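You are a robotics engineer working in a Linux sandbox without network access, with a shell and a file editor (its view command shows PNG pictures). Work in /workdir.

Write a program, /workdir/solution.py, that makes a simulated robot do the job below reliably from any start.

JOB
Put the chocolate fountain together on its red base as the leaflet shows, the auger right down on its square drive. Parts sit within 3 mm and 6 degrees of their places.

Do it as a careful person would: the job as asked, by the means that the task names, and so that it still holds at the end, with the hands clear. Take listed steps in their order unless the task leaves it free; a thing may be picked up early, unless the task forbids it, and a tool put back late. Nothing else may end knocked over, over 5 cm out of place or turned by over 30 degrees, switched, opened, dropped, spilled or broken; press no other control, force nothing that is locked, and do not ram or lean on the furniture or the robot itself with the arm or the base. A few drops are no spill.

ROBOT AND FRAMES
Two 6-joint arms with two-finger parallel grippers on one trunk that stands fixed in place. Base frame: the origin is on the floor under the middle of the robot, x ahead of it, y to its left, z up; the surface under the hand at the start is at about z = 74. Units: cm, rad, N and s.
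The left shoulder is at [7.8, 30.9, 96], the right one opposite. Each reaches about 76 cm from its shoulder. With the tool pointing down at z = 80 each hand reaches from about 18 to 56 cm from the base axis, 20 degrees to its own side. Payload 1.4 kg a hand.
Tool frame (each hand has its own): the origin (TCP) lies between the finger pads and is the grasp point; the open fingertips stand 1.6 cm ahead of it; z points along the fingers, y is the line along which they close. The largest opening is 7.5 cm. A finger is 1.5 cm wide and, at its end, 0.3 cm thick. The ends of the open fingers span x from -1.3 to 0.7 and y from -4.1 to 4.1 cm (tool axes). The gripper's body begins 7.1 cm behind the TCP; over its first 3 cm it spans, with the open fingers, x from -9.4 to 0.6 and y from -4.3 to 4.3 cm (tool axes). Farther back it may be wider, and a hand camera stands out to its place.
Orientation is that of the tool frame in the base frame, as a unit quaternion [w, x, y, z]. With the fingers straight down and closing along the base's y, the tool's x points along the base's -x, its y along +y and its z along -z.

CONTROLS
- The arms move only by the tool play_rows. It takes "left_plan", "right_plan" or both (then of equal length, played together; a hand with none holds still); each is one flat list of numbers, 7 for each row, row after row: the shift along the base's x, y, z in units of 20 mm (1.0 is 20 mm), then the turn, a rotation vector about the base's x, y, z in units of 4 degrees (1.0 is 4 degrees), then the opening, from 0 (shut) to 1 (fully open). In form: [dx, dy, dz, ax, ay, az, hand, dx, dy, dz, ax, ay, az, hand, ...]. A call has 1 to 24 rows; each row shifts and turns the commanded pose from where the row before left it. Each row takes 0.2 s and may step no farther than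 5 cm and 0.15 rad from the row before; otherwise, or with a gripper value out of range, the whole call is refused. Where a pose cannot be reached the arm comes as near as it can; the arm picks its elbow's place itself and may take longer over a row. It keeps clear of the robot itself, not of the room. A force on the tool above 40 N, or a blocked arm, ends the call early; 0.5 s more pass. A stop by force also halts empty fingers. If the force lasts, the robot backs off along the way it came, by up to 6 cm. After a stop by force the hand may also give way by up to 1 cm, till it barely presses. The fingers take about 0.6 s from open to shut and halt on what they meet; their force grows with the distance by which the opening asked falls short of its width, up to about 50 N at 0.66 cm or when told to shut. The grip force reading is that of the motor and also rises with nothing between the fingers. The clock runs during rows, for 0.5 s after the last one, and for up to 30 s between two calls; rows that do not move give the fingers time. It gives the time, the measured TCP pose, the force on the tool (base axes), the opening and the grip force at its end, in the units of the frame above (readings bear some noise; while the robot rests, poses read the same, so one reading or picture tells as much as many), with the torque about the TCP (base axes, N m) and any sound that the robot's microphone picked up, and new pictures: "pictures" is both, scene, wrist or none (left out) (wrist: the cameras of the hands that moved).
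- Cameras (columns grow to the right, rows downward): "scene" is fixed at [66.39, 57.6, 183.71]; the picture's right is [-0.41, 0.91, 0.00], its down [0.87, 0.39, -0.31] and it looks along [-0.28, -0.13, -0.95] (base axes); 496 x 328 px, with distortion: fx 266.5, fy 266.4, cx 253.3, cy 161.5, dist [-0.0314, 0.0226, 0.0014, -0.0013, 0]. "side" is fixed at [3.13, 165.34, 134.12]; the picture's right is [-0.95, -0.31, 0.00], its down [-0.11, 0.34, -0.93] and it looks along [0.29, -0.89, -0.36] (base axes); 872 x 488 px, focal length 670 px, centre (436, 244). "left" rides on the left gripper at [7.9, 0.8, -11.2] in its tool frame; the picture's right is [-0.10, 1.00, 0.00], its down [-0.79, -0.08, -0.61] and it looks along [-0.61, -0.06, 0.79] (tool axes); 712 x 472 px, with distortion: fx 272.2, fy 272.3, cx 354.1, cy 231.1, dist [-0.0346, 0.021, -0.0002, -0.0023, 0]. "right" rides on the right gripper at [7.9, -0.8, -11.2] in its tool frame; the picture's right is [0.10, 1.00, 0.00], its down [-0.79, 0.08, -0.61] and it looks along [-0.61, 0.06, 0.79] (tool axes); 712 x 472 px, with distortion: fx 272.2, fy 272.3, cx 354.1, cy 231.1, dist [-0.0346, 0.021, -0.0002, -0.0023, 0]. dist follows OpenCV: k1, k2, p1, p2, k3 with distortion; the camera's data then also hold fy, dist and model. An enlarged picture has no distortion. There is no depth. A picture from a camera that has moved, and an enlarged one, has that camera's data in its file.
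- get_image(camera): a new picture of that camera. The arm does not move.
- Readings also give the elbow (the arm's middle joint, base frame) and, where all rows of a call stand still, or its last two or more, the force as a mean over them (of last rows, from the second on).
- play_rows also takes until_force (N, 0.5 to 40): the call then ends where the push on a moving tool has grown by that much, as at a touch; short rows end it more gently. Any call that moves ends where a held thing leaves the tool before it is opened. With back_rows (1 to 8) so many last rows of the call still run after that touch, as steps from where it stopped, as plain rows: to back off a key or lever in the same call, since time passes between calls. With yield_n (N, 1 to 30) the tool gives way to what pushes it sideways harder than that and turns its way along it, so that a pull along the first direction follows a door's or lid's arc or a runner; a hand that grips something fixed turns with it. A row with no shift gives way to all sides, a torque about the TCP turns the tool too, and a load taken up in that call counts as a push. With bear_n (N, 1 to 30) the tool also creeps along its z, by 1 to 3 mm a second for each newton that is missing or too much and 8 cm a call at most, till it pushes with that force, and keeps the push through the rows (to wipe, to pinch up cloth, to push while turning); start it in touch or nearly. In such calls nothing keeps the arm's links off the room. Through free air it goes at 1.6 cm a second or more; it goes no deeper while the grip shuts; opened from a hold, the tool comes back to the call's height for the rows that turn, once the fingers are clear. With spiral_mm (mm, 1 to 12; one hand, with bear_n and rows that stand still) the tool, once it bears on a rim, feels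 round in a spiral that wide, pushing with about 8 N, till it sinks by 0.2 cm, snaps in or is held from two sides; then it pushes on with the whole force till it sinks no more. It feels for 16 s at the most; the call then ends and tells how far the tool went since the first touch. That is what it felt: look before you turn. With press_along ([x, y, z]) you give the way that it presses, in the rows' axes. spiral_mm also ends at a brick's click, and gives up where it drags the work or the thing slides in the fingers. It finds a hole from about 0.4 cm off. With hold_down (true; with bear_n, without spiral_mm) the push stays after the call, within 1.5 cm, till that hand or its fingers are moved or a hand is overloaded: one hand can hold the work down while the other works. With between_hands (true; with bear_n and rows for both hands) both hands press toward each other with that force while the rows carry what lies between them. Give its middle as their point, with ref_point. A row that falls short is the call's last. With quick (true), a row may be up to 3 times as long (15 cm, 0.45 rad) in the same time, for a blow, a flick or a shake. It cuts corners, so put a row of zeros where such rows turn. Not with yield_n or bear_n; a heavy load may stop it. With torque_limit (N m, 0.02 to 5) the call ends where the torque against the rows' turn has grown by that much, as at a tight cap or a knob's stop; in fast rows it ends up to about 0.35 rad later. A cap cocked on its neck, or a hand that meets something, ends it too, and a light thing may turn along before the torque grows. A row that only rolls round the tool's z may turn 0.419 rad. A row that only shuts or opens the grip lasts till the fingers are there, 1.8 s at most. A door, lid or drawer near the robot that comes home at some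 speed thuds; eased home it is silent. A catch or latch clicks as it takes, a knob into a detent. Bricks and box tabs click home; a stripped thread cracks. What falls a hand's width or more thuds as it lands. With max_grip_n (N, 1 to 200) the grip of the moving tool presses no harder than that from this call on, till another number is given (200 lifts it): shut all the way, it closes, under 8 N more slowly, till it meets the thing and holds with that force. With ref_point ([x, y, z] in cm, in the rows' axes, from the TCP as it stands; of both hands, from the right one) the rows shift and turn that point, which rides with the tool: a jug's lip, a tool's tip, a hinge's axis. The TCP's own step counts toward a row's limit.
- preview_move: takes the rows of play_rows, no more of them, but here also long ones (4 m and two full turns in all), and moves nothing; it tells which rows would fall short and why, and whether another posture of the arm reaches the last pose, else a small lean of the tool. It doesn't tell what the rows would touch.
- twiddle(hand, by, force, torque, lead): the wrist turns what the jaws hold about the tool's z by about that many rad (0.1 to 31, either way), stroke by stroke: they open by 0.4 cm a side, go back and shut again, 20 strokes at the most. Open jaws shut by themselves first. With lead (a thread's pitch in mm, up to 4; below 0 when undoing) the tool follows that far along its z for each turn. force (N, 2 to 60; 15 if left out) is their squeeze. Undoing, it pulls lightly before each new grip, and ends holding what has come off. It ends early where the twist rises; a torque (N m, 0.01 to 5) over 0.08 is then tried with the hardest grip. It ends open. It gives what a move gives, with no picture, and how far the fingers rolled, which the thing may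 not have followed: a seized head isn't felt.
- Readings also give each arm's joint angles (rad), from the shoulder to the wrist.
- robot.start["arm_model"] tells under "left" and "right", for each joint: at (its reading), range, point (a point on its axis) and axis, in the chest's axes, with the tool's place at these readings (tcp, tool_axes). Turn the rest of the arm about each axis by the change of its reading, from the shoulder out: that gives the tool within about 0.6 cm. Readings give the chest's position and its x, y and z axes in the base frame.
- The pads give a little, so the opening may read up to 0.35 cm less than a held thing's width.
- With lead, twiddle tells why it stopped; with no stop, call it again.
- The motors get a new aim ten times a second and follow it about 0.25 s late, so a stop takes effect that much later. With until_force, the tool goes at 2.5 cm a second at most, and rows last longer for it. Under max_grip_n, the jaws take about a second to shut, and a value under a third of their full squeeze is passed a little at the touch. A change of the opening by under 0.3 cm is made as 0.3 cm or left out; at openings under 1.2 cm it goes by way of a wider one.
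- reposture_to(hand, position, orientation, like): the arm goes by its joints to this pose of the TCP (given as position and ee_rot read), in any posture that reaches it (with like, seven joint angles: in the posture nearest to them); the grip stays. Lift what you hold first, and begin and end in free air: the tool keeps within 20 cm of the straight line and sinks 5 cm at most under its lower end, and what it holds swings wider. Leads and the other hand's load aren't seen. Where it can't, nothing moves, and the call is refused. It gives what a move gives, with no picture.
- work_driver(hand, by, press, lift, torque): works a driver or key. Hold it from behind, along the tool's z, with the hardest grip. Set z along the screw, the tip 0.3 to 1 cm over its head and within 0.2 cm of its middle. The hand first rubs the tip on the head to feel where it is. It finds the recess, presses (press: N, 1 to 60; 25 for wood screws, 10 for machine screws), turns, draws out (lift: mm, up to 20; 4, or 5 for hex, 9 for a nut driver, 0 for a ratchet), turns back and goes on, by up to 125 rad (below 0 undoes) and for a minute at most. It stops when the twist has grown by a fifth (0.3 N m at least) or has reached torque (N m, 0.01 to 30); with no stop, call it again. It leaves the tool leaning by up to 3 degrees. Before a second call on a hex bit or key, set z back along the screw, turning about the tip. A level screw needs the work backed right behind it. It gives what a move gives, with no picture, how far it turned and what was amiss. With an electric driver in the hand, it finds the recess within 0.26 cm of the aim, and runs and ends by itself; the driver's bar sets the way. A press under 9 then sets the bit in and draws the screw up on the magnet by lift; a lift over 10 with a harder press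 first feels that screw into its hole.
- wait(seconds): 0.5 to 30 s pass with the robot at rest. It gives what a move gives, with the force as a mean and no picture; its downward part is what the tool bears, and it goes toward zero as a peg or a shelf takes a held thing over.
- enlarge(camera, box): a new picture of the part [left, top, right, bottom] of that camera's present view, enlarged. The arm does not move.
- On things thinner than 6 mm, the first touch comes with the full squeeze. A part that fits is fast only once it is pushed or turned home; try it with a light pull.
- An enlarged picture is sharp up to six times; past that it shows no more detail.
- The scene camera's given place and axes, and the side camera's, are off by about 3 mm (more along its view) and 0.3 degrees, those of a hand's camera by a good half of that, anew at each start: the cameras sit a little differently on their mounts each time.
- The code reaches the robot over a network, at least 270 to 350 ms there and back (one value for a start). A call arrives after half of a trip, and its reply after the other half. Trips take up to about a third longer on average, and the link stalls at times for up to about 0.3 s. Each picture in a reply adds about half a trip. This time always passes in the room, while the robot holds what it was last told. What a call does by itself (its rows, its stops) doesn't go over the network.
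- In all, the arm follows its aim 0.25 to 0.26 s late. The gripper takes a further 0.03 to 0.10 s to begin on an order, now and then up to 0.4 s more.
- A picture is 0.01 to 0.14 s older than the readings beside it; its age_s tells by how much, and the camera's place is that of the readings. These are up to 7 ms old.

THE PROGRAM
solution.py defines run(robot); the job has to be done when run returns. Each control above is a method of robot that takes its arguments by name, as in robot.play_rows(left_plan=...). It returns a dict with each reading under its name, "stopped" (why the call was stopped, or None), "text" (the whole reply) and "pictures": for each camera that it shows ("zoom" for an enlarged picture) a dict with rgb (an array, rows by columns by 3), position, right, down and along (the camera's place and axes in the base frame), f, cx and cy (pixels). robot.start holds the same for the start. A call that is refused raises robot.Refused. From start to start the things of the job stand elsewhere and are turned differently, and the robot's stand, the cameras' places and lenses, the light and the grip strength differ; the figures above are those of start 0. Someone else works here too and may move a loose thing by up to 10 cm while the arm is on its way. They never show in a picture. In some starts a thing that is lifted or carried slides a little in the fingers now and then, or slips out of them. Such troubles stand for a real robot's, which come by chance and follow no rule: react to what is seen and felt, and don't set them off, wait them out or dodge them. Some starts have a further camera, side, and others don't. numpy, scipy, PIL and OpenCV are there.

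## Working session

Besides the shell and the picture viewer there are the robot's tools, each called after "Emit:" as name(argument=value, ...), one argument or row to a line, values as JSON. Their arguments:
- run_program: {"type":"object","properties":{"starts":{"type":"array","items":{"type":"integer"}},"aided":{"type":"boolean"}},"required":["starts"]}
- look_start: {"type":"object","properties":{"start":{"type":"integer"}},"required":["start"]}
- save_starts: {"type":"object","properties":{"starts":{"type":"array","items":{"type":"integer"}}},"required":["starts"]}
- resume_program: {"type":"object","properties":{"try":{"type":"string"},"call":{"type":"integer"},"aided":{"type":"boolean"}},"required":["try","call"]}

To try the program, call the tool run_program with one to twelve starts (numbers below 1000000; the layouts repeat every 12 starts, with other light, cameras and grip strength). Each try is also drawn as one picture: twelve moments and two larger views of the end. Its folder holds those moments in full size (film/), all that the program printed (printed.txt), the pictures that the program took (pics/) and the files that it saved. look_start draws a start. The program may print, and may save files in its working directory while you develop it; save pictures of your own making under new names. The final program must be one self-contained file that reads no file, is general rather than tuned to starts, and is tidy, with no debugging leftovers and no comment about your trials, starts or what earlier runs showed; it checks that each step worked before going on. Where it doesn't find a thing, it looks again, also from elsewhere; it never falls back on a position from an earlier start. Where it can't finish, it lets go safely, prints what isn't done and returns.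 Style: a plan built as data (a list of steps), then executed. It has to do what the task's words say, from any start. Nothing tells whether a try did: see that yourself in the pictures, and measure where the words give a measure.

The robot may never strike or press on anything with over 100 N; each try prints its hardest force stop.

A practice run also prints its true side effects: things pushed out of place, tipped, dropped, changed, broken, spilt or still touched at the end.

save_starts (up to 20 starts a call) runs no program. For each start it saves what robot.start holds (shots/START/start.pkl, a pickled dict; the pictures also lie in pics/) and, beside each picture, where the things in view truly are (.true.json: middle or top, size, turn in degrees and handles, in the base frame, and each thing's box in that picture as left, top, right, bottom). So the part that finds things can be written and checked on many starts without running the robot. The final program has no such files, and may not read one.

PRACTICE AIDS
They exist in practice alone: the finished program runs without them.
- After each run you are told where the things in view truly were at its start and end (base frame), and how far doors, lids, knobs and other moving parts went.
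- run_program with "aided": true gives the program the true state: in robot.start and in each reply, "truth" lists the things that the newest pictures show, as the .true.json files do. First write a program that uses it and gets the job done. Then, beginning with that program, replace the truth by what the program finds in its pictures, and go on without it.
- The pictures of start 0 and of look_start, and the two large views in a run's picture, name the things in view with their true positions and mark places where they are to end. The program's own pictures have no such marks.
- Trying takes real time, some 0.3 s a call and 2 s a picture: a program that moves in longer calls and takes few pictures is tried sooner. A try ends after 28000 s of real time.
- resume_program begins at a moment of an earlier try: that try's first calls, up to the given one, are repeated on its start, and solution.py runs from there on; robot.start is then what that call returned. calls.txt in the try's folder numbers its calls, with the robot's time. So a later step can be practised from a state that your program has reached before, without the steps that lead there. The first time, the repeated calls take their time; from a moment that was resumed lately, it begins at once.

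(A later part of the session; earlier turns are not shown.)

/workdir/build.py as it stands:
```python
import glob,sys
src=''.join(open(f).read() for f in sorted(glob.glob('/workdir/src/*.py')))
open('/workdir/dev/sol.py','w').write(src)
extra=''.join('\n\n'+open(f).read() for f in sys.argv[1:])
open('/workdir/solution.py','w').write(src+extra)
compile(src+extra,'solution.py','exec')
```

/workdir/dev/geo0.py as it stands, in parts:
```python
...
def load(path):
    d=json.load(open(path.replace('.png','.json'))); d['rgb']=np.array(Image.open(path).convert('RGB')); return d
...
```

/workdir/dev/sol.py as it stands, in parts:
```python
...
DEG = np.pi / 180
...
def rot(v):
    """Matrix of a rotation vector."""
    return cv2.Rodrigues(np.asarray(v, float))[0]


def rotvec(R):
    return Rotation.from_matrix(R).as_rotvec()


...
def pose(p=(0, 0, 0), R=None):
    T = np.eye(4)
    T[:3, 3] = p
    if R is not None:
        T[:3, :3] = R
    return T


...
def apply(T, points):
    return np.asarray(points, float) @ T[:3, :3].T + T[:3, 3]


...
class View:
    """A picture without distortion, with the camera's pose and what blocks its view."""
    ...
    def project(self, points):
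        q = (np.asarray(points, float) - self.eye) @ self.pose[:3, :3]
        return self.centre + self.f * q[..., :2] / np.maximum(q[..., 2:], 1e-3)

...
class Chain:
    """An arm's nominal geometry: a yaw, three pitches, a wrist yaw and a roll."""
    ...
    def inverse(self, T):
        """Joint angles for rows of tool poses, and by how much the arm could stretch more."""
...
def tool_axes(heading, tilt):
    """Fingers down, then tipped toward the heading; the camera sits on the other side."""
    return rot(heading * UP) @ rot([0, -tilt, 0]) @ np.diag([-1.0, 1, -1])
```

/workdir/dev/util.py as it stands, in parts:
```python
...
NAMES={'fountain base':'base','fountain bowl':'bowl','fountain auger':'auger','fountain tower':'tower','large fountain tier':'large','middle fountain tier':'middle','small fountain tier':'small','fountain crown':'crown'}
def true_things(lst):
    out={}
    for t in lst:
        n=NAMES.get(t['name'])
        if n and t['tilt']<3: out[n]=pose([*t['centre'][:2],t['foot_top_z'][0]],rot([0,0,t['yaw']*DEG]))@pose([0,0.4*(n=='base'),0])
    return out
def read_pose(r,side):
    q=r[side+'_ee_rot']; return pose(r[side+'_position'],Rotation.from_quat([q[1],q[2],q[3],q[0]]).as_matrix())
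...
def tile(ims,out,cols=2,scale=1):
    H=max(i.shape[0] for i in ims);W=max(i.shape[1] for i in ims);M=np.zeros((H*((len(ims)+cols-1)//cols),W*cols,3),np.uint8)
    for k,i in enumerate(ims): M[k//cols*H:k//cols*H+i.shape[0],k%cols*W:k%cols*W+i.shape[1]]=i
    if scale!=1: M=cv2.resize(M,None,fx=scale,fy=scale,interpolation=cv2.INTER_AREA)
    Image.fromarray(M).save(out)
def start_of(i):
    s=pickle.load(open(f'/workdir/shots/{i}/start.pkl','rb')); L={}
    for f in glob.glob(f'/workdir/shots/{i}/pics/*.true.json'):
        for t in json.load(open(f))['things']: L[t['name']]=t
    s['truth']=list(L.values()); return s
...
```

```bash
cd /workdir && cat > dev/an7.py <<'EOF'
from util import *
import sys
np.set_printoptions(suppress=True,linewidth=220,precision=1)
for run in sys.argv[1:]:
    st,LOG=pickle.load(open(f'/workdir/runs/{run}/log.pkl','rb'))
    for side in ('left','right'):
        K=Chain(st,side)
        print(run,side)
        for tag,Ts,r in LOG:
            qc=K.inverse(Ts[side])[0][0]; qm=K.inverse(read_pose(r,side))[0][0]
            if tag=='goto': q0=qc
            if ' 52' in tag or tag=='goto':
                print(f'{tag:16s}',(qc-q0)*1e3,(qm-q0)*1e3,(qc-qm)*1e3, (read_pose(r,side)[:3,3]-Ts[side][:3,3])*10, np.array(r[side+'_wrist_force']))
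        break
EOF
cd dev && python3 an7.py 009_start3
```

```text
009_start3 left
goto             [0. 0. 0. 0. 0. 0.] [  3.7  17.9 -16.7  13.   12.1   6. ] [ -3.7 -17.9  16.7 -13.  -12.1  -6. ] [ 1.8  0.2 -1.4] [ 3.4 -1.1  0.9]
goto             [0. 0. 0. 0. 0. 0.] [ 3.3 -6.9  0.2  9.5  4.7  1.8] [-3.3  6.9 -0.2 -9.5 -4.7 -1.8] [-2.2 -0.8  1.9] [-3.3  0.6 -1.1]
ramp 52 1        [ 1.2  3.  -3.   3.   3.   3. ] [ 1.8 -5.8  1.8  6.7  3.6  0.9] [-0.6  8.8 -4.8 -3.7 -0.6  2.1] [-2.1  0.1  1.8] [-4.   0.4 -1.6]
ramp 52 2        [ 2.4  6.  -6.   6.   6.   6. ] [ 3.6 -3.6  0.5  7.7  4.9  2.1] [-1.2  9.6 -6.5 -1.7  1.1  3.9] [-2.1 -0.4  1.9] [-3.   0.4 -0.5]
ramp 52 3        [ 3.6  9.  -9.   9.   9.   9. ] [ 3.7 -4.9  3.2  4.2  3.9  9.2] [ -0.1  13.9 -12.2   4.8   5.1  -0.2] [-2.2 -0.7  2.7] [-3.8  0.3 -1.8]
ramp 52 4        [  4.8  12.  -12.   12.   12.   12. ] [ 7.5 -0.4  0.4  7.2 11.3  7.5] [ -2.7  12.4 -12.4   4.8   0.7   4.5] [-2.3 -1.1  1.9] [-9.   2.2 -3.5]
ramp 52 5        [  6.  15. -15.  15.  15.  15.] [ 6.4 -0.   1.2  6.   8.7  7.7] [ -0.4  15.  -16.2   9.    6.3   7.3] [-2.3 -0.7  2.3] [-4.2  1.1 -1.1]
ramp 52 6        [  7.2  18.  -18.   18.   18.   18. ] [ 6.8  9.2 -8.6 12.7 10.3 11.8] [ 0.4  8.8 -9.4  5.3  7.7  6.2] [-1.4 -0.6  1.4] [-3.2  0.9 -1.7]
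ramp 52 7        [  8.4  21.  -21.   21.   21.   21. ] [ 6.5  9.6 -9.4 13.2 10.1 11.6] [  1.9  11.4 -11.6   7.8  10.9   9.4] [-1.4 -0.3  2.2] [-4.5  1.  -1.5]
ramp 52 8        [  9.6  24.  -24.   24.   24.   24. ] [  6.8  14.  -15.8  19.7  14.5  16.7] [ 2.8 10.  -8.2  4.3  9.5  7.3] [-1.2  0.3  2.4] [-4.8  0.1 -2.6]
ramp 52 9        [ 10.8  27.  -27.   27.   27.   27. ] [  6.9  12.6 -13.3  16.7  14.6  16.7] [  3.9  14.4 -13.7  10.3  12.4  10.3] [-1.4  0.6  3.2] [-4.4  1.1 -2. ]
ramp 52 10       [ 12.  30. -30.  30.  30.  30.] [  8.4  18.2 -20.9  23.1  17.2  21.5] [ 3.6 11.8 -9.1  6.9 12.8  8.5] [-1.   0.3  3.2] [-5.7  0.6 -2.3]
ramp 52 9        [ 10.8  27.  -27.   27.   27.   27. ] [  8.2  17.3 -20.4  23.6  17.1  21.3] [ 2.6  9.7 -6.6  3.4  9.9  5.7] [-1.1  0.1  2.7] [-4.3  1.6 -1.7]
ramp 52 8        [  9.6  24.  -24.   24.   24.   24. ] [  8.4  17.4 -20.5  23.6  17.2  21.5] [ 1.2  6.6 -3.5  0.4  6.8  2.5] [-0.9 -0.3  2. ] [-4.9  0.8 -2.7]
ramp 52 7        [  8.4  21.  -21.   21.   21.   21. ] [  7.6  17.9 -22.5  25.   16.7  21. ] [ 0.8  3.1  1.5 -4.   4.3 -0. ] [-0.6 -0.3  1.5] [-0.7  1.1 -0.8]
ramp 52 6        [  7.2  18.  -18.   18.   18.   18. ] [  7.6  17.9 -22.5  25.   16.7  21. ] [-0.4  0.1  4.5 -7.   1.3 -3. ] [-0.5 -0.5  0.8] [-0.8  0.1 -0.4]
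ramp 52 5        [  6.  15. -15.  15.  15.  15.] [  6.9  18.2 -23.2  25.5  16.1  20.5] [ -0.9  -3.2   8.2 -10.5  -1.1  -5.5] [-0.2 -0.5  0.1] [-0.9  0.5 -0.6]
ramp 52 4        [  4.8  12.  -12.   12.   12.   12. ] [  3.2  16.7 -19.3  18.7  13.6  13.4] [ 1.6 -4.7  7.3 -6.7 -1.6 -1.4] [ 0.5  1.  -0.4] [ 6.7 -1.5  2.3]
ramp 52 3        [ 3.6  9.  -9.   9.   9.   9. ] [  6.9  16.2 -18.3  18.3  15.6  14. ] [-3.3 -7.2  9.3 -9.3 -6.6 -5. ] [ 0.4 -0.9 -1.3] [2.9 0.1 1.1]
ramp 52 2        [ 2.4  6.  -6.   6.   6.   6. ] [ 6.4 16.5 -8.7  8.4 15.3 13.7] [ -4.  -10.5   2.7  -2.4  -9.3  -7.7] [ 0.4 -0.9 -4.5] [ 2.8 -0.9  0. ]
ramp 52 1        [ 1.2  3.  -3.   3.   3.   3. ] [ 5.2 16.7 -8.6  8.1 14.4 12.9] [ -4.  -13.7   5.6  -5.1 -11.4  -9.9] [ 0.6 -0.7 -5.4] [ 1.5 -0.4 -0.9]
ramp 52 0        [0. 0. 0. 0. 0. 0.] [ 5.2 16.7 -9.   8.5 14.4 12.9] [ -5.2 -16.7   9.   -8.5 -14.4 -12.9] [ 0.8 -1.  -6. ] [ 1.3 -0.4 -0.1]
ramp 52 -1       [-1.2 -3.   3.  -3.  -3.  -3. ] [ 3.9 14.8 -5.2  3.9  8.3  5.5] [ -5.1 -17.8   8.2  -6.9 -11.3  -8.5] [ 0.9 -1.3 -6.6] [ 1.2 -0.2 -0.2]
ramp 52 -2       [-2.4 -6.   6.  -6.  -6.  -6. ] [ 2.5 13.8 -4.5  1.4  3.7  6.1] [ -4.9 -19.8  10.5  -7.4  -9.7 -12.1] [ 1.4 -1.6 -6.8] [ 5.6 -1.3  2.4]
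ramp 52 -3       [-3.6 -9.   9.  -9.  -9.  -9. ] [ 2.3 13.4 -3.9  1.2  3.5  6. ] [ -5.9 -22.4  12.9 -10.2 -12.5 -15. ] [ 1.5 -1.8 -7.5] [ 3.5 -0.2  0.3]
ramp 52 -4       [ -4.8 -12.   12.  -12.  -12.  -12. ] [ 2.4  7.6  2.2 -5.1  1.4 -4.2] [ -7.2 -19.6   9.8  -6.9 -13.4  -7.8] [ 1.3 -2.  -6.9] [ 2.5 -0.9 -0.3]
ramp 52 -5       [ -6. -15.  15. -15. -15. -15.] [ 2.8  4.1  4.5 -5.7  1.8 -3.9] [ -8.8 -19.1  10.5  -9.3 -16.8 -11.1] [ 1.  -2.4 -6.7] [ 7.6 -0.3  1.3]
ramp 52 -6       [ -7.2 -18.   18.  -18.  -18.  -18. ] [ 2.8  4.1  4.9 -6.1  1.8 -3.9] [-10.  -22.1  13.1 -11.9 -19.8 -14.1] [ 1.1 -2.6 -7.6] [ 3.9 -1.  -0.4]
ramp 52 -7       [ -8.4 -21.   21.  -21.  -21.  -21. ] [ -0.5   1.8   5.4  -9.4  -6.6 -14.5] [ -7.9 -22.8  15.6 -11.6 -14.4  -6.5] [ 1.8 -2.2 -6.8] [ 5.2 -0.4  0.7]
ramp 52 -8       [ -9.6 -24.   24.  -24.  -24.  -24. ] [ -4.1  -3.9   8.1 -11.  -12.9 -15.2] [ -5.5 -20.1  15.9 -13.  -11.1  -8.8] [ 1.6 -1.6 -5.6] [ 5.3 -0.9  1.3]
ramp 52 -9       [-10.8 -27.   27.  -27.  -27.  -27. ] [ -4.3  -3.5   8.3 -11.6 -13.1 -15.4] [ -6.5 -23.5  18.7 -15.4 -13.9 -11.6] [ 1.9 -1.7 -6.5] [ 3.6 -0.5  0.2]
ramp 52 -10      [-12. -30.  30. -30. -30. -30.] [ -6.8 -11.6  19.5 -20.8 -20.9 -25.3] [ -5.2 -18.4  10.5  -9.2  -9.1  -4.7] [ 1.1 -1.5 -6.4] [ 4.2 -1.   1.6]
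ramp 52 -9       [-10.8 -27.   27.  -27.  -27.  -27. ] [ -5.8 -11.5  20.2 -21.6 -17.5 -23.7] [ -5.  -15.5   6.8  -5.4  -9.5  -3.3] [ 1.  -1.2 -5.8] [2.8 0.2 0.8]
ramp 52 -8       [ -9.6 -24.   24.  -24.  -24.  -24. ] [ -5.8 -11.6  19.9 -21.2 -17.5 -23.7] [ -3.8 -12.4   4.1  -2.8  -6.5  -0.3] [ 0.8 -1.  -5. ] [3.3 0.1 0. ]
ramp 52 -7       [ -8.4 -21.   21.  -21.  -21.  -21. ] [ -6.4 -10.7  18.4 -18.8 -19.8 -23.2] [ -2.  -10.3   2.6  -2.2  -1.2   2.2] [ 0.5 -0.8 -4.4] [ 0.2  0.  -1.3]
ramp 52 -6       [ -7.2 -18.   18.  -18.  -18.  -18. ] [ -5.1 -10.5  18.9 -19.7 -17.9 -20.6] [-2.1 -7.5 -0.9  1.7 -0.1  2.6] [ 0.3 -1.  -3.9] [ 1.2 -0.4 -0.2]
ramp 52 -5       [ -6. -15.  15. -15. -15. -15.] [ -3.5 -11.2  21.1 -21.1 -17.6 -21.4] [-2.5 -3.8 -6.1  6.1  2.6  6.4] [-0.1 -1.5 -3.4] [-3.2 -0.2 -1.4]
ramp 52 -4       [ -4.8 -12.   12.  -12.  -12.  -12. ] [ -3.7 -11.3  20.5 -20.3 -17.8 -21.5] [-1.1 -0.7 -8.5  8.3  5.8  9.5] [-0.3 -1.1 -2.5] [-1.5  0.7 -1.3]
ramp 52 -3       [-3.6 -9.   9.  -9.  -9.  -9. ] [ -3.7 -11.3  20.5 -20.3 -17.8 -21.5] [  0.1   2.3 -11.5  11.3   8.8  12.5] [-0.4 -0.8 -1.7] [-1.5  0.1 -1. ]
ramp 52 -2       [-2.4 -6.   6.  -6.  -6.  -6. ] [ -3.  -10.5  16.8 -15.1 -14.8 -11.1] [  0.6   4.5 -10.8   9.1   8.8   5.1] [-0.8 -0.8 -0.7] [-4.8  0.4 -1. ]
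ramp 52 -1       [-1.2 -3.   3.  -3.  -3.  -3. ] [ -2.5 -11.7  19.5 -18.5 -14.3 -10.8] [  1.3   8.7 -16.5  15.5  11.3   7.8] [-1.  -0.8  0.1] [-3.7  0.1 -1.5]
ramp 52 0        [0. 0. 0. 0. 0. 0.] [-2.  -7.6  5.3 -2.3 -8.9 -3.9] [ 2.   7.6 -5.3  2.3  8.9  3.9] [-1.  -0.2  2. ] [-5.6  0.  -2.6]
ramp 52 1        [ 1.2  3.  -3.   3.   3.   3. ] [-2.2 -7.7  5.  -1.9 -9.1 -4. ] [ 3.4 10.7 -8.   4.9 12.1  7. ] [-1.2  0.2  2.8] [-3.   0.8 -1.1]
ramp 52 2        [ 2.4  6.  -6.   6.   6.   6. ] [-2.2 -7.2  4.8 -2.1 -9.1 -4.1] [  4.6  13.2 -10.8   8.1  15.1  10.1] [-1.2  0.5  3.5] [-3.3  0.  -0.8]
ramp 52 3        [ 3.6  9.  -9.   9.   9.   9. ] [ 0.4 -4.4  6.1 -3.8 -1.   6. ] [  3.2  13.4 -15.1  12.8  10.    3. ] [-1.2  0.2  2.5] [-4.9  0.2 -0.8]
ramp 52 4        [  4.8  12.  -12.   12.   12.   12. ] [ 0.4 -4.   5.6 -3.6 -1.1  6. ] [  4.4  16.  -17.6  15.6  13.1   6. ] [-1.3  0.5  3.3] [-4.7  0.7 -1.2]
step 52 20 1     [ 16.8  42.  -42.   42.   42.   42. ] [ 13.4  30.  -29.1  30.9  33.5  34.9] [  3.4  12.  -12.9  11.1   8.5   7.1] [-0.9  0.8  2.5] [-5.4  1.9 -3.1]
still 52         [ 16.8  42.  -42.   42.   42.   42. ] [ 12.9  29.9 -29.7  31.4  31.2  35.3] [  3.9  12.1 -12.3  10.6  10.8   6.7] [-0.9  0.7  2.7] [-5.   1.7 -2.1]
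step 52 0 1      [0. 0. 0. 0. 0. 0.] [  5.8  24.1 -21.4  19.7   7.6   8. ] [ -5.8 -24.1  21.4 -19.7  -7.6  -8. ] [ 1.4 -2.3 -6.4] [ 7.8 -0.3  2.3]
still 52         [0. 0. 0. 0. 0. 0.] [  5.8  25.4 -23.6  22.4   7.5   8. ] [ -5.8 -25.4  23.6 -22.4  -7.5  -8. ] [ 1.4 -2.3 -6.6] [ 4.6 -1.5  0.8]
step 52 20 4     [ 16.8  42.  -42.   42.   42.   42. ] [ 16.5  32.  -38.9  38.9  39.4  35.3] [ 0.3 10.  -3.1  3.1  2.6  6.7] [-0.4  0.1  4.2] [2.  0.3 0.1]
still 52         [ 16.8  42.  -42.   42.   42.   42. ] [ 15.6  34.  -41.9  42.5  35.2  32.1] [ 1.2  8.  -0.1 -0.5  6.8  9.9] [-0.4 -0.   3.9] [-2.3  0.8 -0.7]
step 52 0 4      [0. 0. 0. 0. 0. 0.] [  9.4  27.  -17.2  14.6  14.6  10.5] [ -9.4 -27.   17.2 -14.6 -14.6 -10.5] [ 1.5 -3.1 -8.8] [ 4.7 -0.5  0.4]
still 52         [0. 0. 0. 0. 0. 0.] [  9.6  27.1 -16.9  14.2  14.8  10.7] [ -9.6 -27.1  16.9 -14.2 -14.8 -10.7] [ 1.5 -3.2 -8.9] [ 4.1 -1.1  0.5]
step 52 40 4     [ 33.6  84.  -84.   84.   84.   84. ] [ 30.1  76.4 -73.7  75.3  76.   76.5] [  3.5   7.6 -10.3   8.7   8.    7.5] [-0.6  0.9  0.9] [-5.1  2.2 -1.3]
still 52         [ 33.6  84.  -84.   84.   84.   84. ] [ 30.3  76.8 -74.7  75.9  76.2  76.6] [ 3.3  7.2 -9.3  8.1  7.8  7.4] [-0.5  0.8  1. ] [-4.2  0.5 -2.1]
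step 52 0 10     [0. 0. 0. 0. 0. 0.] [  4.9  20.4 -13.2  12.5  10.5  10. ] [ -4.9 -20.4  13.2 -12.5 -10.5 -10. ] [ 1.  -1.4 -6.8] [ 2.1 -0.3  0. ]
still 52         [0. 0. 0. 0. 0. 0.] [  5.9  19.2 -10.8   9.6  14.   11.6] [ -5.9 -19.2  10.8  -9.6 -14.  -11.6] [ 1.  -1.4 -6.7] [ 4.4 -1.2  0.5]
goto             [0. 0. 0. 0. 0. 0.] [  5.   -8.4 -13.4   9.3   5.7   3.1] [-5.   8.4 13.4 -9.3 -5.7 -3.1] [ 1.2 -2.7  9.7] [-0.4 -0.6  1.1]
```

```bash
cd /workdir/dev && cat > an8.py <<'EOF'
from util import *
for i in range(12):
    s=start_of(i); out=[]
    for t in s['truth']:
        n=NAMES.get(t['name'],t['name'][:5]); x,y=t['centre'][:2]
        out.append(f"{n}({x:.0f},{y:.0f}|L{np.hypot(x-6,y-30):.0f} R{np.hypot(x-6,y+30):.0f})")
    print(i,' '.join(sorted(out)))
    print('    ',s['left_position'],s['right_position'],np.round(s['pictures']['scene']['position']),round(s['pictures']['scene']['f']))
s=start_of(0); print([k for k in s]); print(s['pictures']['left']['right'],s['pictures']['left']['position'],s['left_ee_rot'])
tile([start_of(i)['pictures']['scene']['rgb'] for i in range(12)],'/workdir/pics/m1.png',3,1.2)
EOF
python3 an8.py
```

```text
0 auger(27,23|L22 R57) base(38,52|L39 R88) bowl(36,73|L52 R107) crown(52,84|L71 R123) large(41,35|L35 R73) middle(49,14|L46 R62) peg b(27,28|L21 R62) small(58,50|L56 R95) tower(23,53|L28 R84)
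     [27.88, 42.77, 103.22] [27.34, 2.79, 98.48] [ 66.  58. 184.] 266
1 auger(29,15|L28 R51) base(39,45|L37 R82) bowl(30,72|L49 R105) crown(54,41|L49 R86) large(48,27|L42 R71) middle(43,4|L45 R50) peg b(29,20|L25 R55) small(52,60|L55 R101) tower(26,44|L25 R77)
     [15.82, 53.87, 100.54] [27.57, 3.75, 98.56] [ -4.  48. 188.] 426
2 auger(23,-8|L42 R28) base(48,10|L47 R58) bowl(64,26|L59 R81) crown(76,10|L73 R81) large(56,-19|L69 R51) middle(36,-24|L62 R31) peg b(27,-5|L41 R32) small(64,-6|L69 R63) tower(30,-7|L44 R33)
     [30.55, 13.28, 101.1] [30.77, -13.43, 98.45] [ 46.  35. 186.] 348
3 auger(26,-6|L41 R31) base(52,6|L51 R58) bowl(67,25|L61 R82) crown(73,4|L72 R75) large(41,-15|L57 R38) middle(35,-36|L72 R29) peg b(30,-2|L40 R36) small(66,-7|L71 R65) tower(43,17|L40 R60)
     [30.49, 13.34, 98.5] [31.01, -12.22, 98.56] [ 20.  37. 189.] 426
4 auger(29,17|L27 R52) base(38,45|L35 R82) bowl(32,70|L48 R104) crown(58,71|L67 R114) large(42,28|L36 R68) middle(57,10|L55 R65) peg b(29,22|L25 R57) small(58,55|L58 R100) tower(30,22|L25 R57)
     [15.79, 54.59, 98.45] [27.34, 0.74, 98.67] [ 12.  30. 189.] 314
5 auger(25,-9|L43 R28) base(51,7|L51 R58) bowl(64,25|L58 R80) crown(60,-4|L64 R60) large(50,-19|L66 R45) middle(30,-27|L62 R25) peg b(29,-6|L43 R33) small(72,9|L69 R76) tower(37,12|L36 R52)
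     [26.47, 45.54, 100.78] [31.09, -11.81, 98.53] [ 24.  29. 194.] 393
6 auger(28,-6|L42 R32) base(52,11|L50 R61) bowl(68,29|L62 R85) crown(78,12|L74 R83) large(46,-14|L59 R43) middle(32,-24|L60 R27) peg b(32,-3|L41 R37) small(67,-6|L71 R65) tower(35,5|L39 R45)
     [26.48, 45.96, 98.34] [26.04, -9.0, 102.34] [ 48.  56. 220.] 426
7 auger(26,-6|L41 R31) base(51,9|L49 R59) bowl(66,29|L60 R84) crown(80,20|L74 R89) large(46,-19|L63 R42) middle(31,-32|L67 R25) peg b(29,-2|L40 R36) small(69,-0|L70 R70) tower(36,-10|L51 R36)
     [26.26, 8.21, 98.49] [30.48, -13.49, 98.56] [ 23.  18. 191.] 337
8 auger(27,-6|L42 R32) base(47,9|L46 R56) bowl(66,29|L60 R84) crown(80,19|L75 R89) large(54,-17|L68 R50) middle(24,-22|L55 R20) peg b(32,-5|L44 R36) small(69,3|L68 R71) tower(33,-24|L61 R28)
     [30.61, 12.77, 100.62] [31.45, -11.99, 98.54] [ 39.  26. 192.] 391
9 auger(33,17|L30 R54) base(40,47|L38 R84) bowl(38,79|L58 R113) crown(58,78|L71 R120) large(53,28|L47 R75) middle(53,10|L51 R62) peg b(33,22|L29 R58) small(59,50|L57 R96) tower(31,23|L26 R59)
     [31.16, 37.28, 98.46] [27.16, 2.59, 98.6] [  0.  23. 215.] 398
10 auger(27,-7|L43 R31) base(51,7|L51 R58) bowl(64,28|L58 R82) crown(73,8|L71 R77) large(49,-18|L64 R44) middle(37,-31|L68 R31) peg b(32,-6|L44 R35) small(64,-4|L67 R64) tower(41,17|L37 R59)
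     [30.86, 12.67, 98.56] [31.25, -12.22, 98.49] [ 62.   5. 229.] 413
11 auger(24,-9|L43 R28) base(54,8|L52 R61) bowl(69,25|L63 R84) crown(71,1|L72 R72) large(52,-16|L65 R48) middle(40,-27|L66 R34) peg b(28,-5|L42 R33) small(64,-8|L69 R62) tower(34,10|L34 R49)
     [27.04, 44.78, 100.68] [28.87, -17.15, 98.54] [ 56.  42. 187.] 397
['stopped', 'text', 'time_s', 'left_position', 'left_ee_rot', 'left_wrist_force', 'left_moment', 'left_width', 'left_gripper_force', 'left_joint angles', 'left_elbow', 'right_position', 'right_ee_rot', 'right_wrist_force', 'right_moment', 'right_width', 'right_gripper_force', 'right_joint angles', 'right_elbow', 'chest position', 'chest axes', 'pictures', 'arm_model', 'truth']
[ 0.09  1.   -0.  ] [ 19.8   43.65 114.38] [0.006, -0.003, 1.0, -0.003]
```

View /workdir/pics/m1.png

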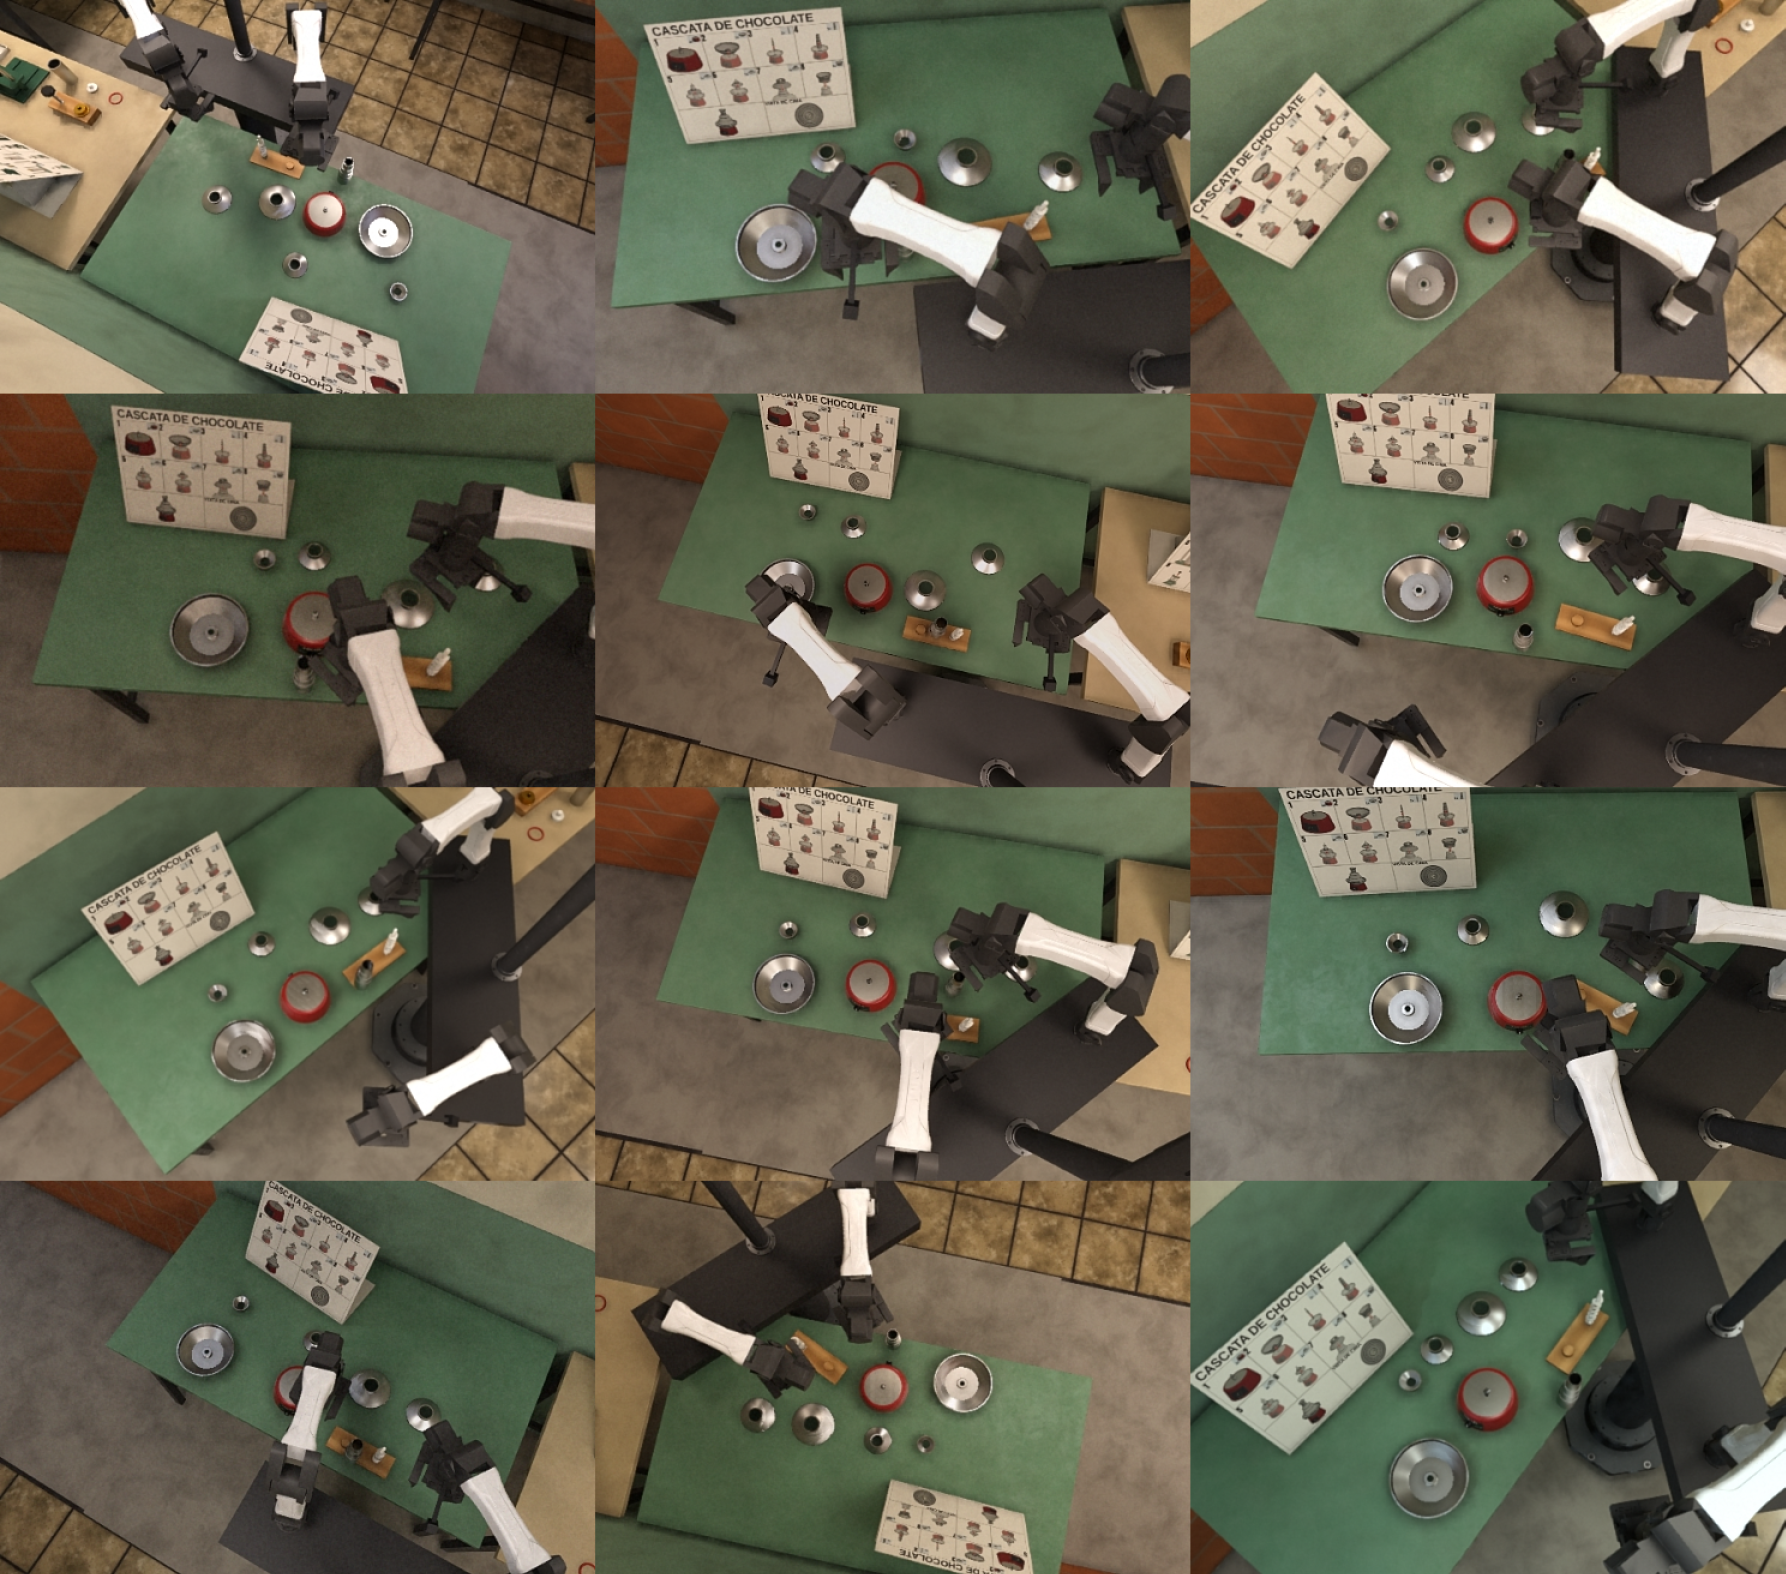

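```bash
cd /workdir/dev && cat > an9.py <<'EOF'
from util import *
s=start_of(8);K=Chain(s,'left')
print(K.hub,K.links,K.grip,K.limits,K.signs)
for z in (76,77,78,80,90,100):
  o=[]
  for t in (45,50,55,60,65,70,75):
    rs=np.arange(50,85,.1);Ts=np.array([pose(K.hub*[1,1,0]+[r,0,z],tool_axes(0,t*DEG)) for r in rs])
    q,m=K.inverse(Ts);ok=(m>0)&np.isfinite(q).all(1)&(q>K.limits[0]).all(1)&(q<K.limits[1]).all(1)
    o.append(rs[ok].max())
  print(z,np.array(o))
for i in range(12):
    s=start_of(i);K=Chain(s,'left');T=true_things(s['truth'])
    print(i,K.hub,[ (n,round(float(np.hypot(*(T[n][:2,3]-K.hub[:2]))),1)) for n in ('crown','small','bowl','base') if n in T])
EOF
python3 an9.py 2>&1 | grep -v Warn; cat > exp4.py <<'EOF'
import pickle
def run(robot):
    LOG=[]
    st=robot.start
    def rd(r,side):
        q=r[side+'_ee_rot']; return pose(r[side+'_position'],Rotation.from_quat([q[1],q[2],q[3],q[0]]).as_matrix())
    K={s:Chain(st,s) for s in('left','right')}
    cmd={s:rd(st,s) for s in K}
    def go(s,T,hand=1,still=2,**kw):
        n=int(max(1,np.ceil(np.linalg.norm(T[:3,3]-cmd[s][:3,3])/2.5),np.ceil(np.linalg.norm(rotvec(T[:3,:3]@cmd[s][:3,:3].T))/0.12)))
        d=T[:3,3]-cmd[s][:3,3]; w=rotvec(T[:3,:3]@cmd[s][:3,:3].T)
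        rows=[list(d/n/2)+list(w/n/DEG/4)+[hand]]*n+[[0]*6+[hand]]*still
        cmd[s]=T
        r=robot.play_rows(**{s+'_plan':[float(x) for r in rows for x in r]},**kw); print(r['stopped'],r[s+'_position'],T[:3,3]); return r
    def shot(r,cam,s,size):
        v=View(st['pictures'][cam]); c=v.project(apply(rd(r,s),[0,0,-9])); h=v.f*size/np.linalg.norm(v.eye-rd(r,s)[:3,3]); a=v.size[0]/v.size[1]
        z=robot.enlarge(camera=cam,box=[int(c[0]-h*a),int(c[1]-h),int(c[0]+h*a),int(c[1]+h)]); z.pop('truth',None); LOG.append((cam,z))
    for T,hand in[(pose([48,50,105],tool_axes(0,60*DEG)),1),(pose([48,50,105],tool_axes(0,60*DEG)@rot([0,0,np.pi/2])),1),(pose([48,50,105],tool_axes(0,60*DEG)@rot([0,0,np.pi/2])),0),(pose([48,50,105],tool_axes(0,60*DEG)),0)]:
        r=go('left',T,hand,5)
        shot(r,'side','left',17); shot(r,'scene','left',17)
    v=View(st['pictures']['side']); c=v.project([5,30,88]); z=robot.enlarge(camera='side',box=[int(c[0]-200),int(c[1]-112),int(c[0]+200),int(c[1]+112)]); LOG.append(('side',z))
    pickle.dump((st,LOG),open('log.pkl','wb'))
EOF
cd .. && python3 build.py dev/exp4.py
```

```text
[ 6.01 30.   95.99] [[ 1.99 -0.    0.  ]
 [ 0.   -0.   26.4 ]
 [24.5   0.    6.01]
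 [ 7.4  -0.    0.  ]] [ 4.4   0.   16.63] [[-2.58 -1.54  0.03 -1.54  0.03 -2.06]
 [ 3.02  2.06  3.05  1.54  3.11  2.06]] [-1.  1.  1.  1.  1. -1.]
76 [67.5 69.1 70.7 72.  73.2 74.1 74.8]
77 [67.4 69.2 70.7 72.1 73.3 74.2 74.9]
78 [67.4 69.1 70.7 72.1 73.3 74.3 75.1]
80 [67.3 69.1 70.7 72.2 73.5 74.5 75.3]
90 [65.5 67.5 69.5 71.2 72.8 74.3 75.5]
100 [61.5 63.8 66.1 68.2 70.2 72.  73.6]
0 [ 6.   29.98 95.99] [('crown', 70.9), ('small', 55.8), ('bowl', 52.1), ('base', 39.2)]
1 [ 6.01 29.99 96.01] [('crown', 49.4), ('small', 55.2), ('bowl', 48.9), ('base', 37.1)]
2 [ 6.01 30.   96.  ] [('crown', 72.8), ('small', 68.6), ('bowl', 58.6), ('base', 47.0)]
3 [ 6.   30.01 96.  ] [('crown', 71.9), ('small', 70.8), ('bowl', 60.8), ('base', 51.6)]
4 [ 6.03 30.   96.01] [('crown', 66.7), ('small', 57.8), ('bowl', 48.0), ('base', 35.7)]
5 [ 6.01 29.99 95.99] [('crown', 63.7), ('small', 69.0), ('bowl', 58.2), ('base', 51.2)]
6 [ 5.99 29.99 96.01] [('crown', 73.9), ('small', 70.5), ('bowl', 61.6), ('base', 49.4)]
7 [ 6.01 30.01 96.01] [('crown', 74.4), ('small', 69.9), ('bowl', 59.5), ('base', 49.7)]
8 [ 6.01 30.   95.99] [('crown', 74.6), ('small', 68.4), ('bowl', 59.7), ('base', 46.4)]
9 [ 6.01 30.01 96.  ] [('crown', 71.0), ('small', 56.6), ('bowl', 58.4), ('base', 38.5)]
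10 [ 6.01 30.01 95.99] [('crown', 70.5), ('small', 67.0), ('bowl', 57.6), ('base', 51.0)]
11 [ 5.99 30.02 96.02] [('crown', 71.7), ('small', 69.4), ('bowl', 63.2), ('base', 52.2)]
```

Emit:
run_program(
  starts=[0],
  aided=true,
)

```text
start 0: the program ran to its end; ended at 21 s after 13 calls; force stops 0; side effects: none; picture: runs/010_start0/film.png
truly, at the start (base frame, cm): fountain base middle [38.1, 51.8, 79.1], turned -83.0 degrees; fountain bowl middle [35.5, 72.9, 76.1], turned -176.0 degrees; fountain auger middle [27.3, 23.1, 83.2], turned -87.0 degrees; fountain tower middle [22.8, 52.8, 81.7], turned -172.0 degrees; large fountain tier middle [40.7, 34.6, 75.6], turned -90.0 degrees; middle fountain tier middle [48.8, 14.4, 75.6], turned -132.0 degrees; small fountain tier middle [58.2, 49.8, 75.6], turned -110.0 degrees; fountain crown middle [52.2, 83.7, 75.3], turned -61.0 degrees; peg board middle [27.0, 28.1, 75.1], turned -87.0 degrees
truly, at the end (base frame, cm): fountain base middle [38.1, 51.8, 79.1], turned -83.0 degrees; fountain bowl middle [35.5, 72.9, 76.1], turned -176.0 degrees; fountain auger middle [27.3, 23.1, 83.2], turned -87.0 degrees; fountain tower middle [22.8, 52.8, 81.7], turned -172.0 degrees; large fountain tier middle [40.7, 34.6, 75.6], turned -90.0 degrees; middle fountain tier middle [48.8, 14.4, 75.6], turned -132.0 degrees; small fountain tier middle [58.2, 49.8, 75.6], turned -110.0 degrees; fountain crown middle [52.2, 83.7, 75.3], turned -61.0 degrees; peg board middle [27.0, 28.1, 75.1], turned -87.0 degrees; leaflet middle [77.9, 69.1, 87.3], turned -84.0 degrees
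None [48.0, 49.89, 105.84] [ 48.  50. 105.]
None [48.16, 50.0, 104.6] [ 48.  50. 105.]
None [48.13, 50.03, 104.59] [ 48.  50. 105.]
None [47.87, 49.87, 105.08] [ 48.  50. 105.]
```

```bash
cd /workdir/dev && cat > an10.py <<'EOF'
from util import *
st,LOG=pickle.load(open('/workdir/runs/010_start0/log.pkl','rb'))
ims=[]
for cam,z in LOG:
    im=z['pictures']['zoom']['rgb'].astype(float); im=(255*(im/255)**.6).astype(np.uint8); ims.append(im)
tile([i for i,(c,_) in zip(ims,LOG) if c=='side'],'/workdir/pics/m1.png',2,1)
tile([i for i,(c,_) in zip(ims,LOG) if c=='scene'],'/workdir/pics/m2.png',2,1.3)
EOF
python3 an10.py
```

```text
(no output)
```

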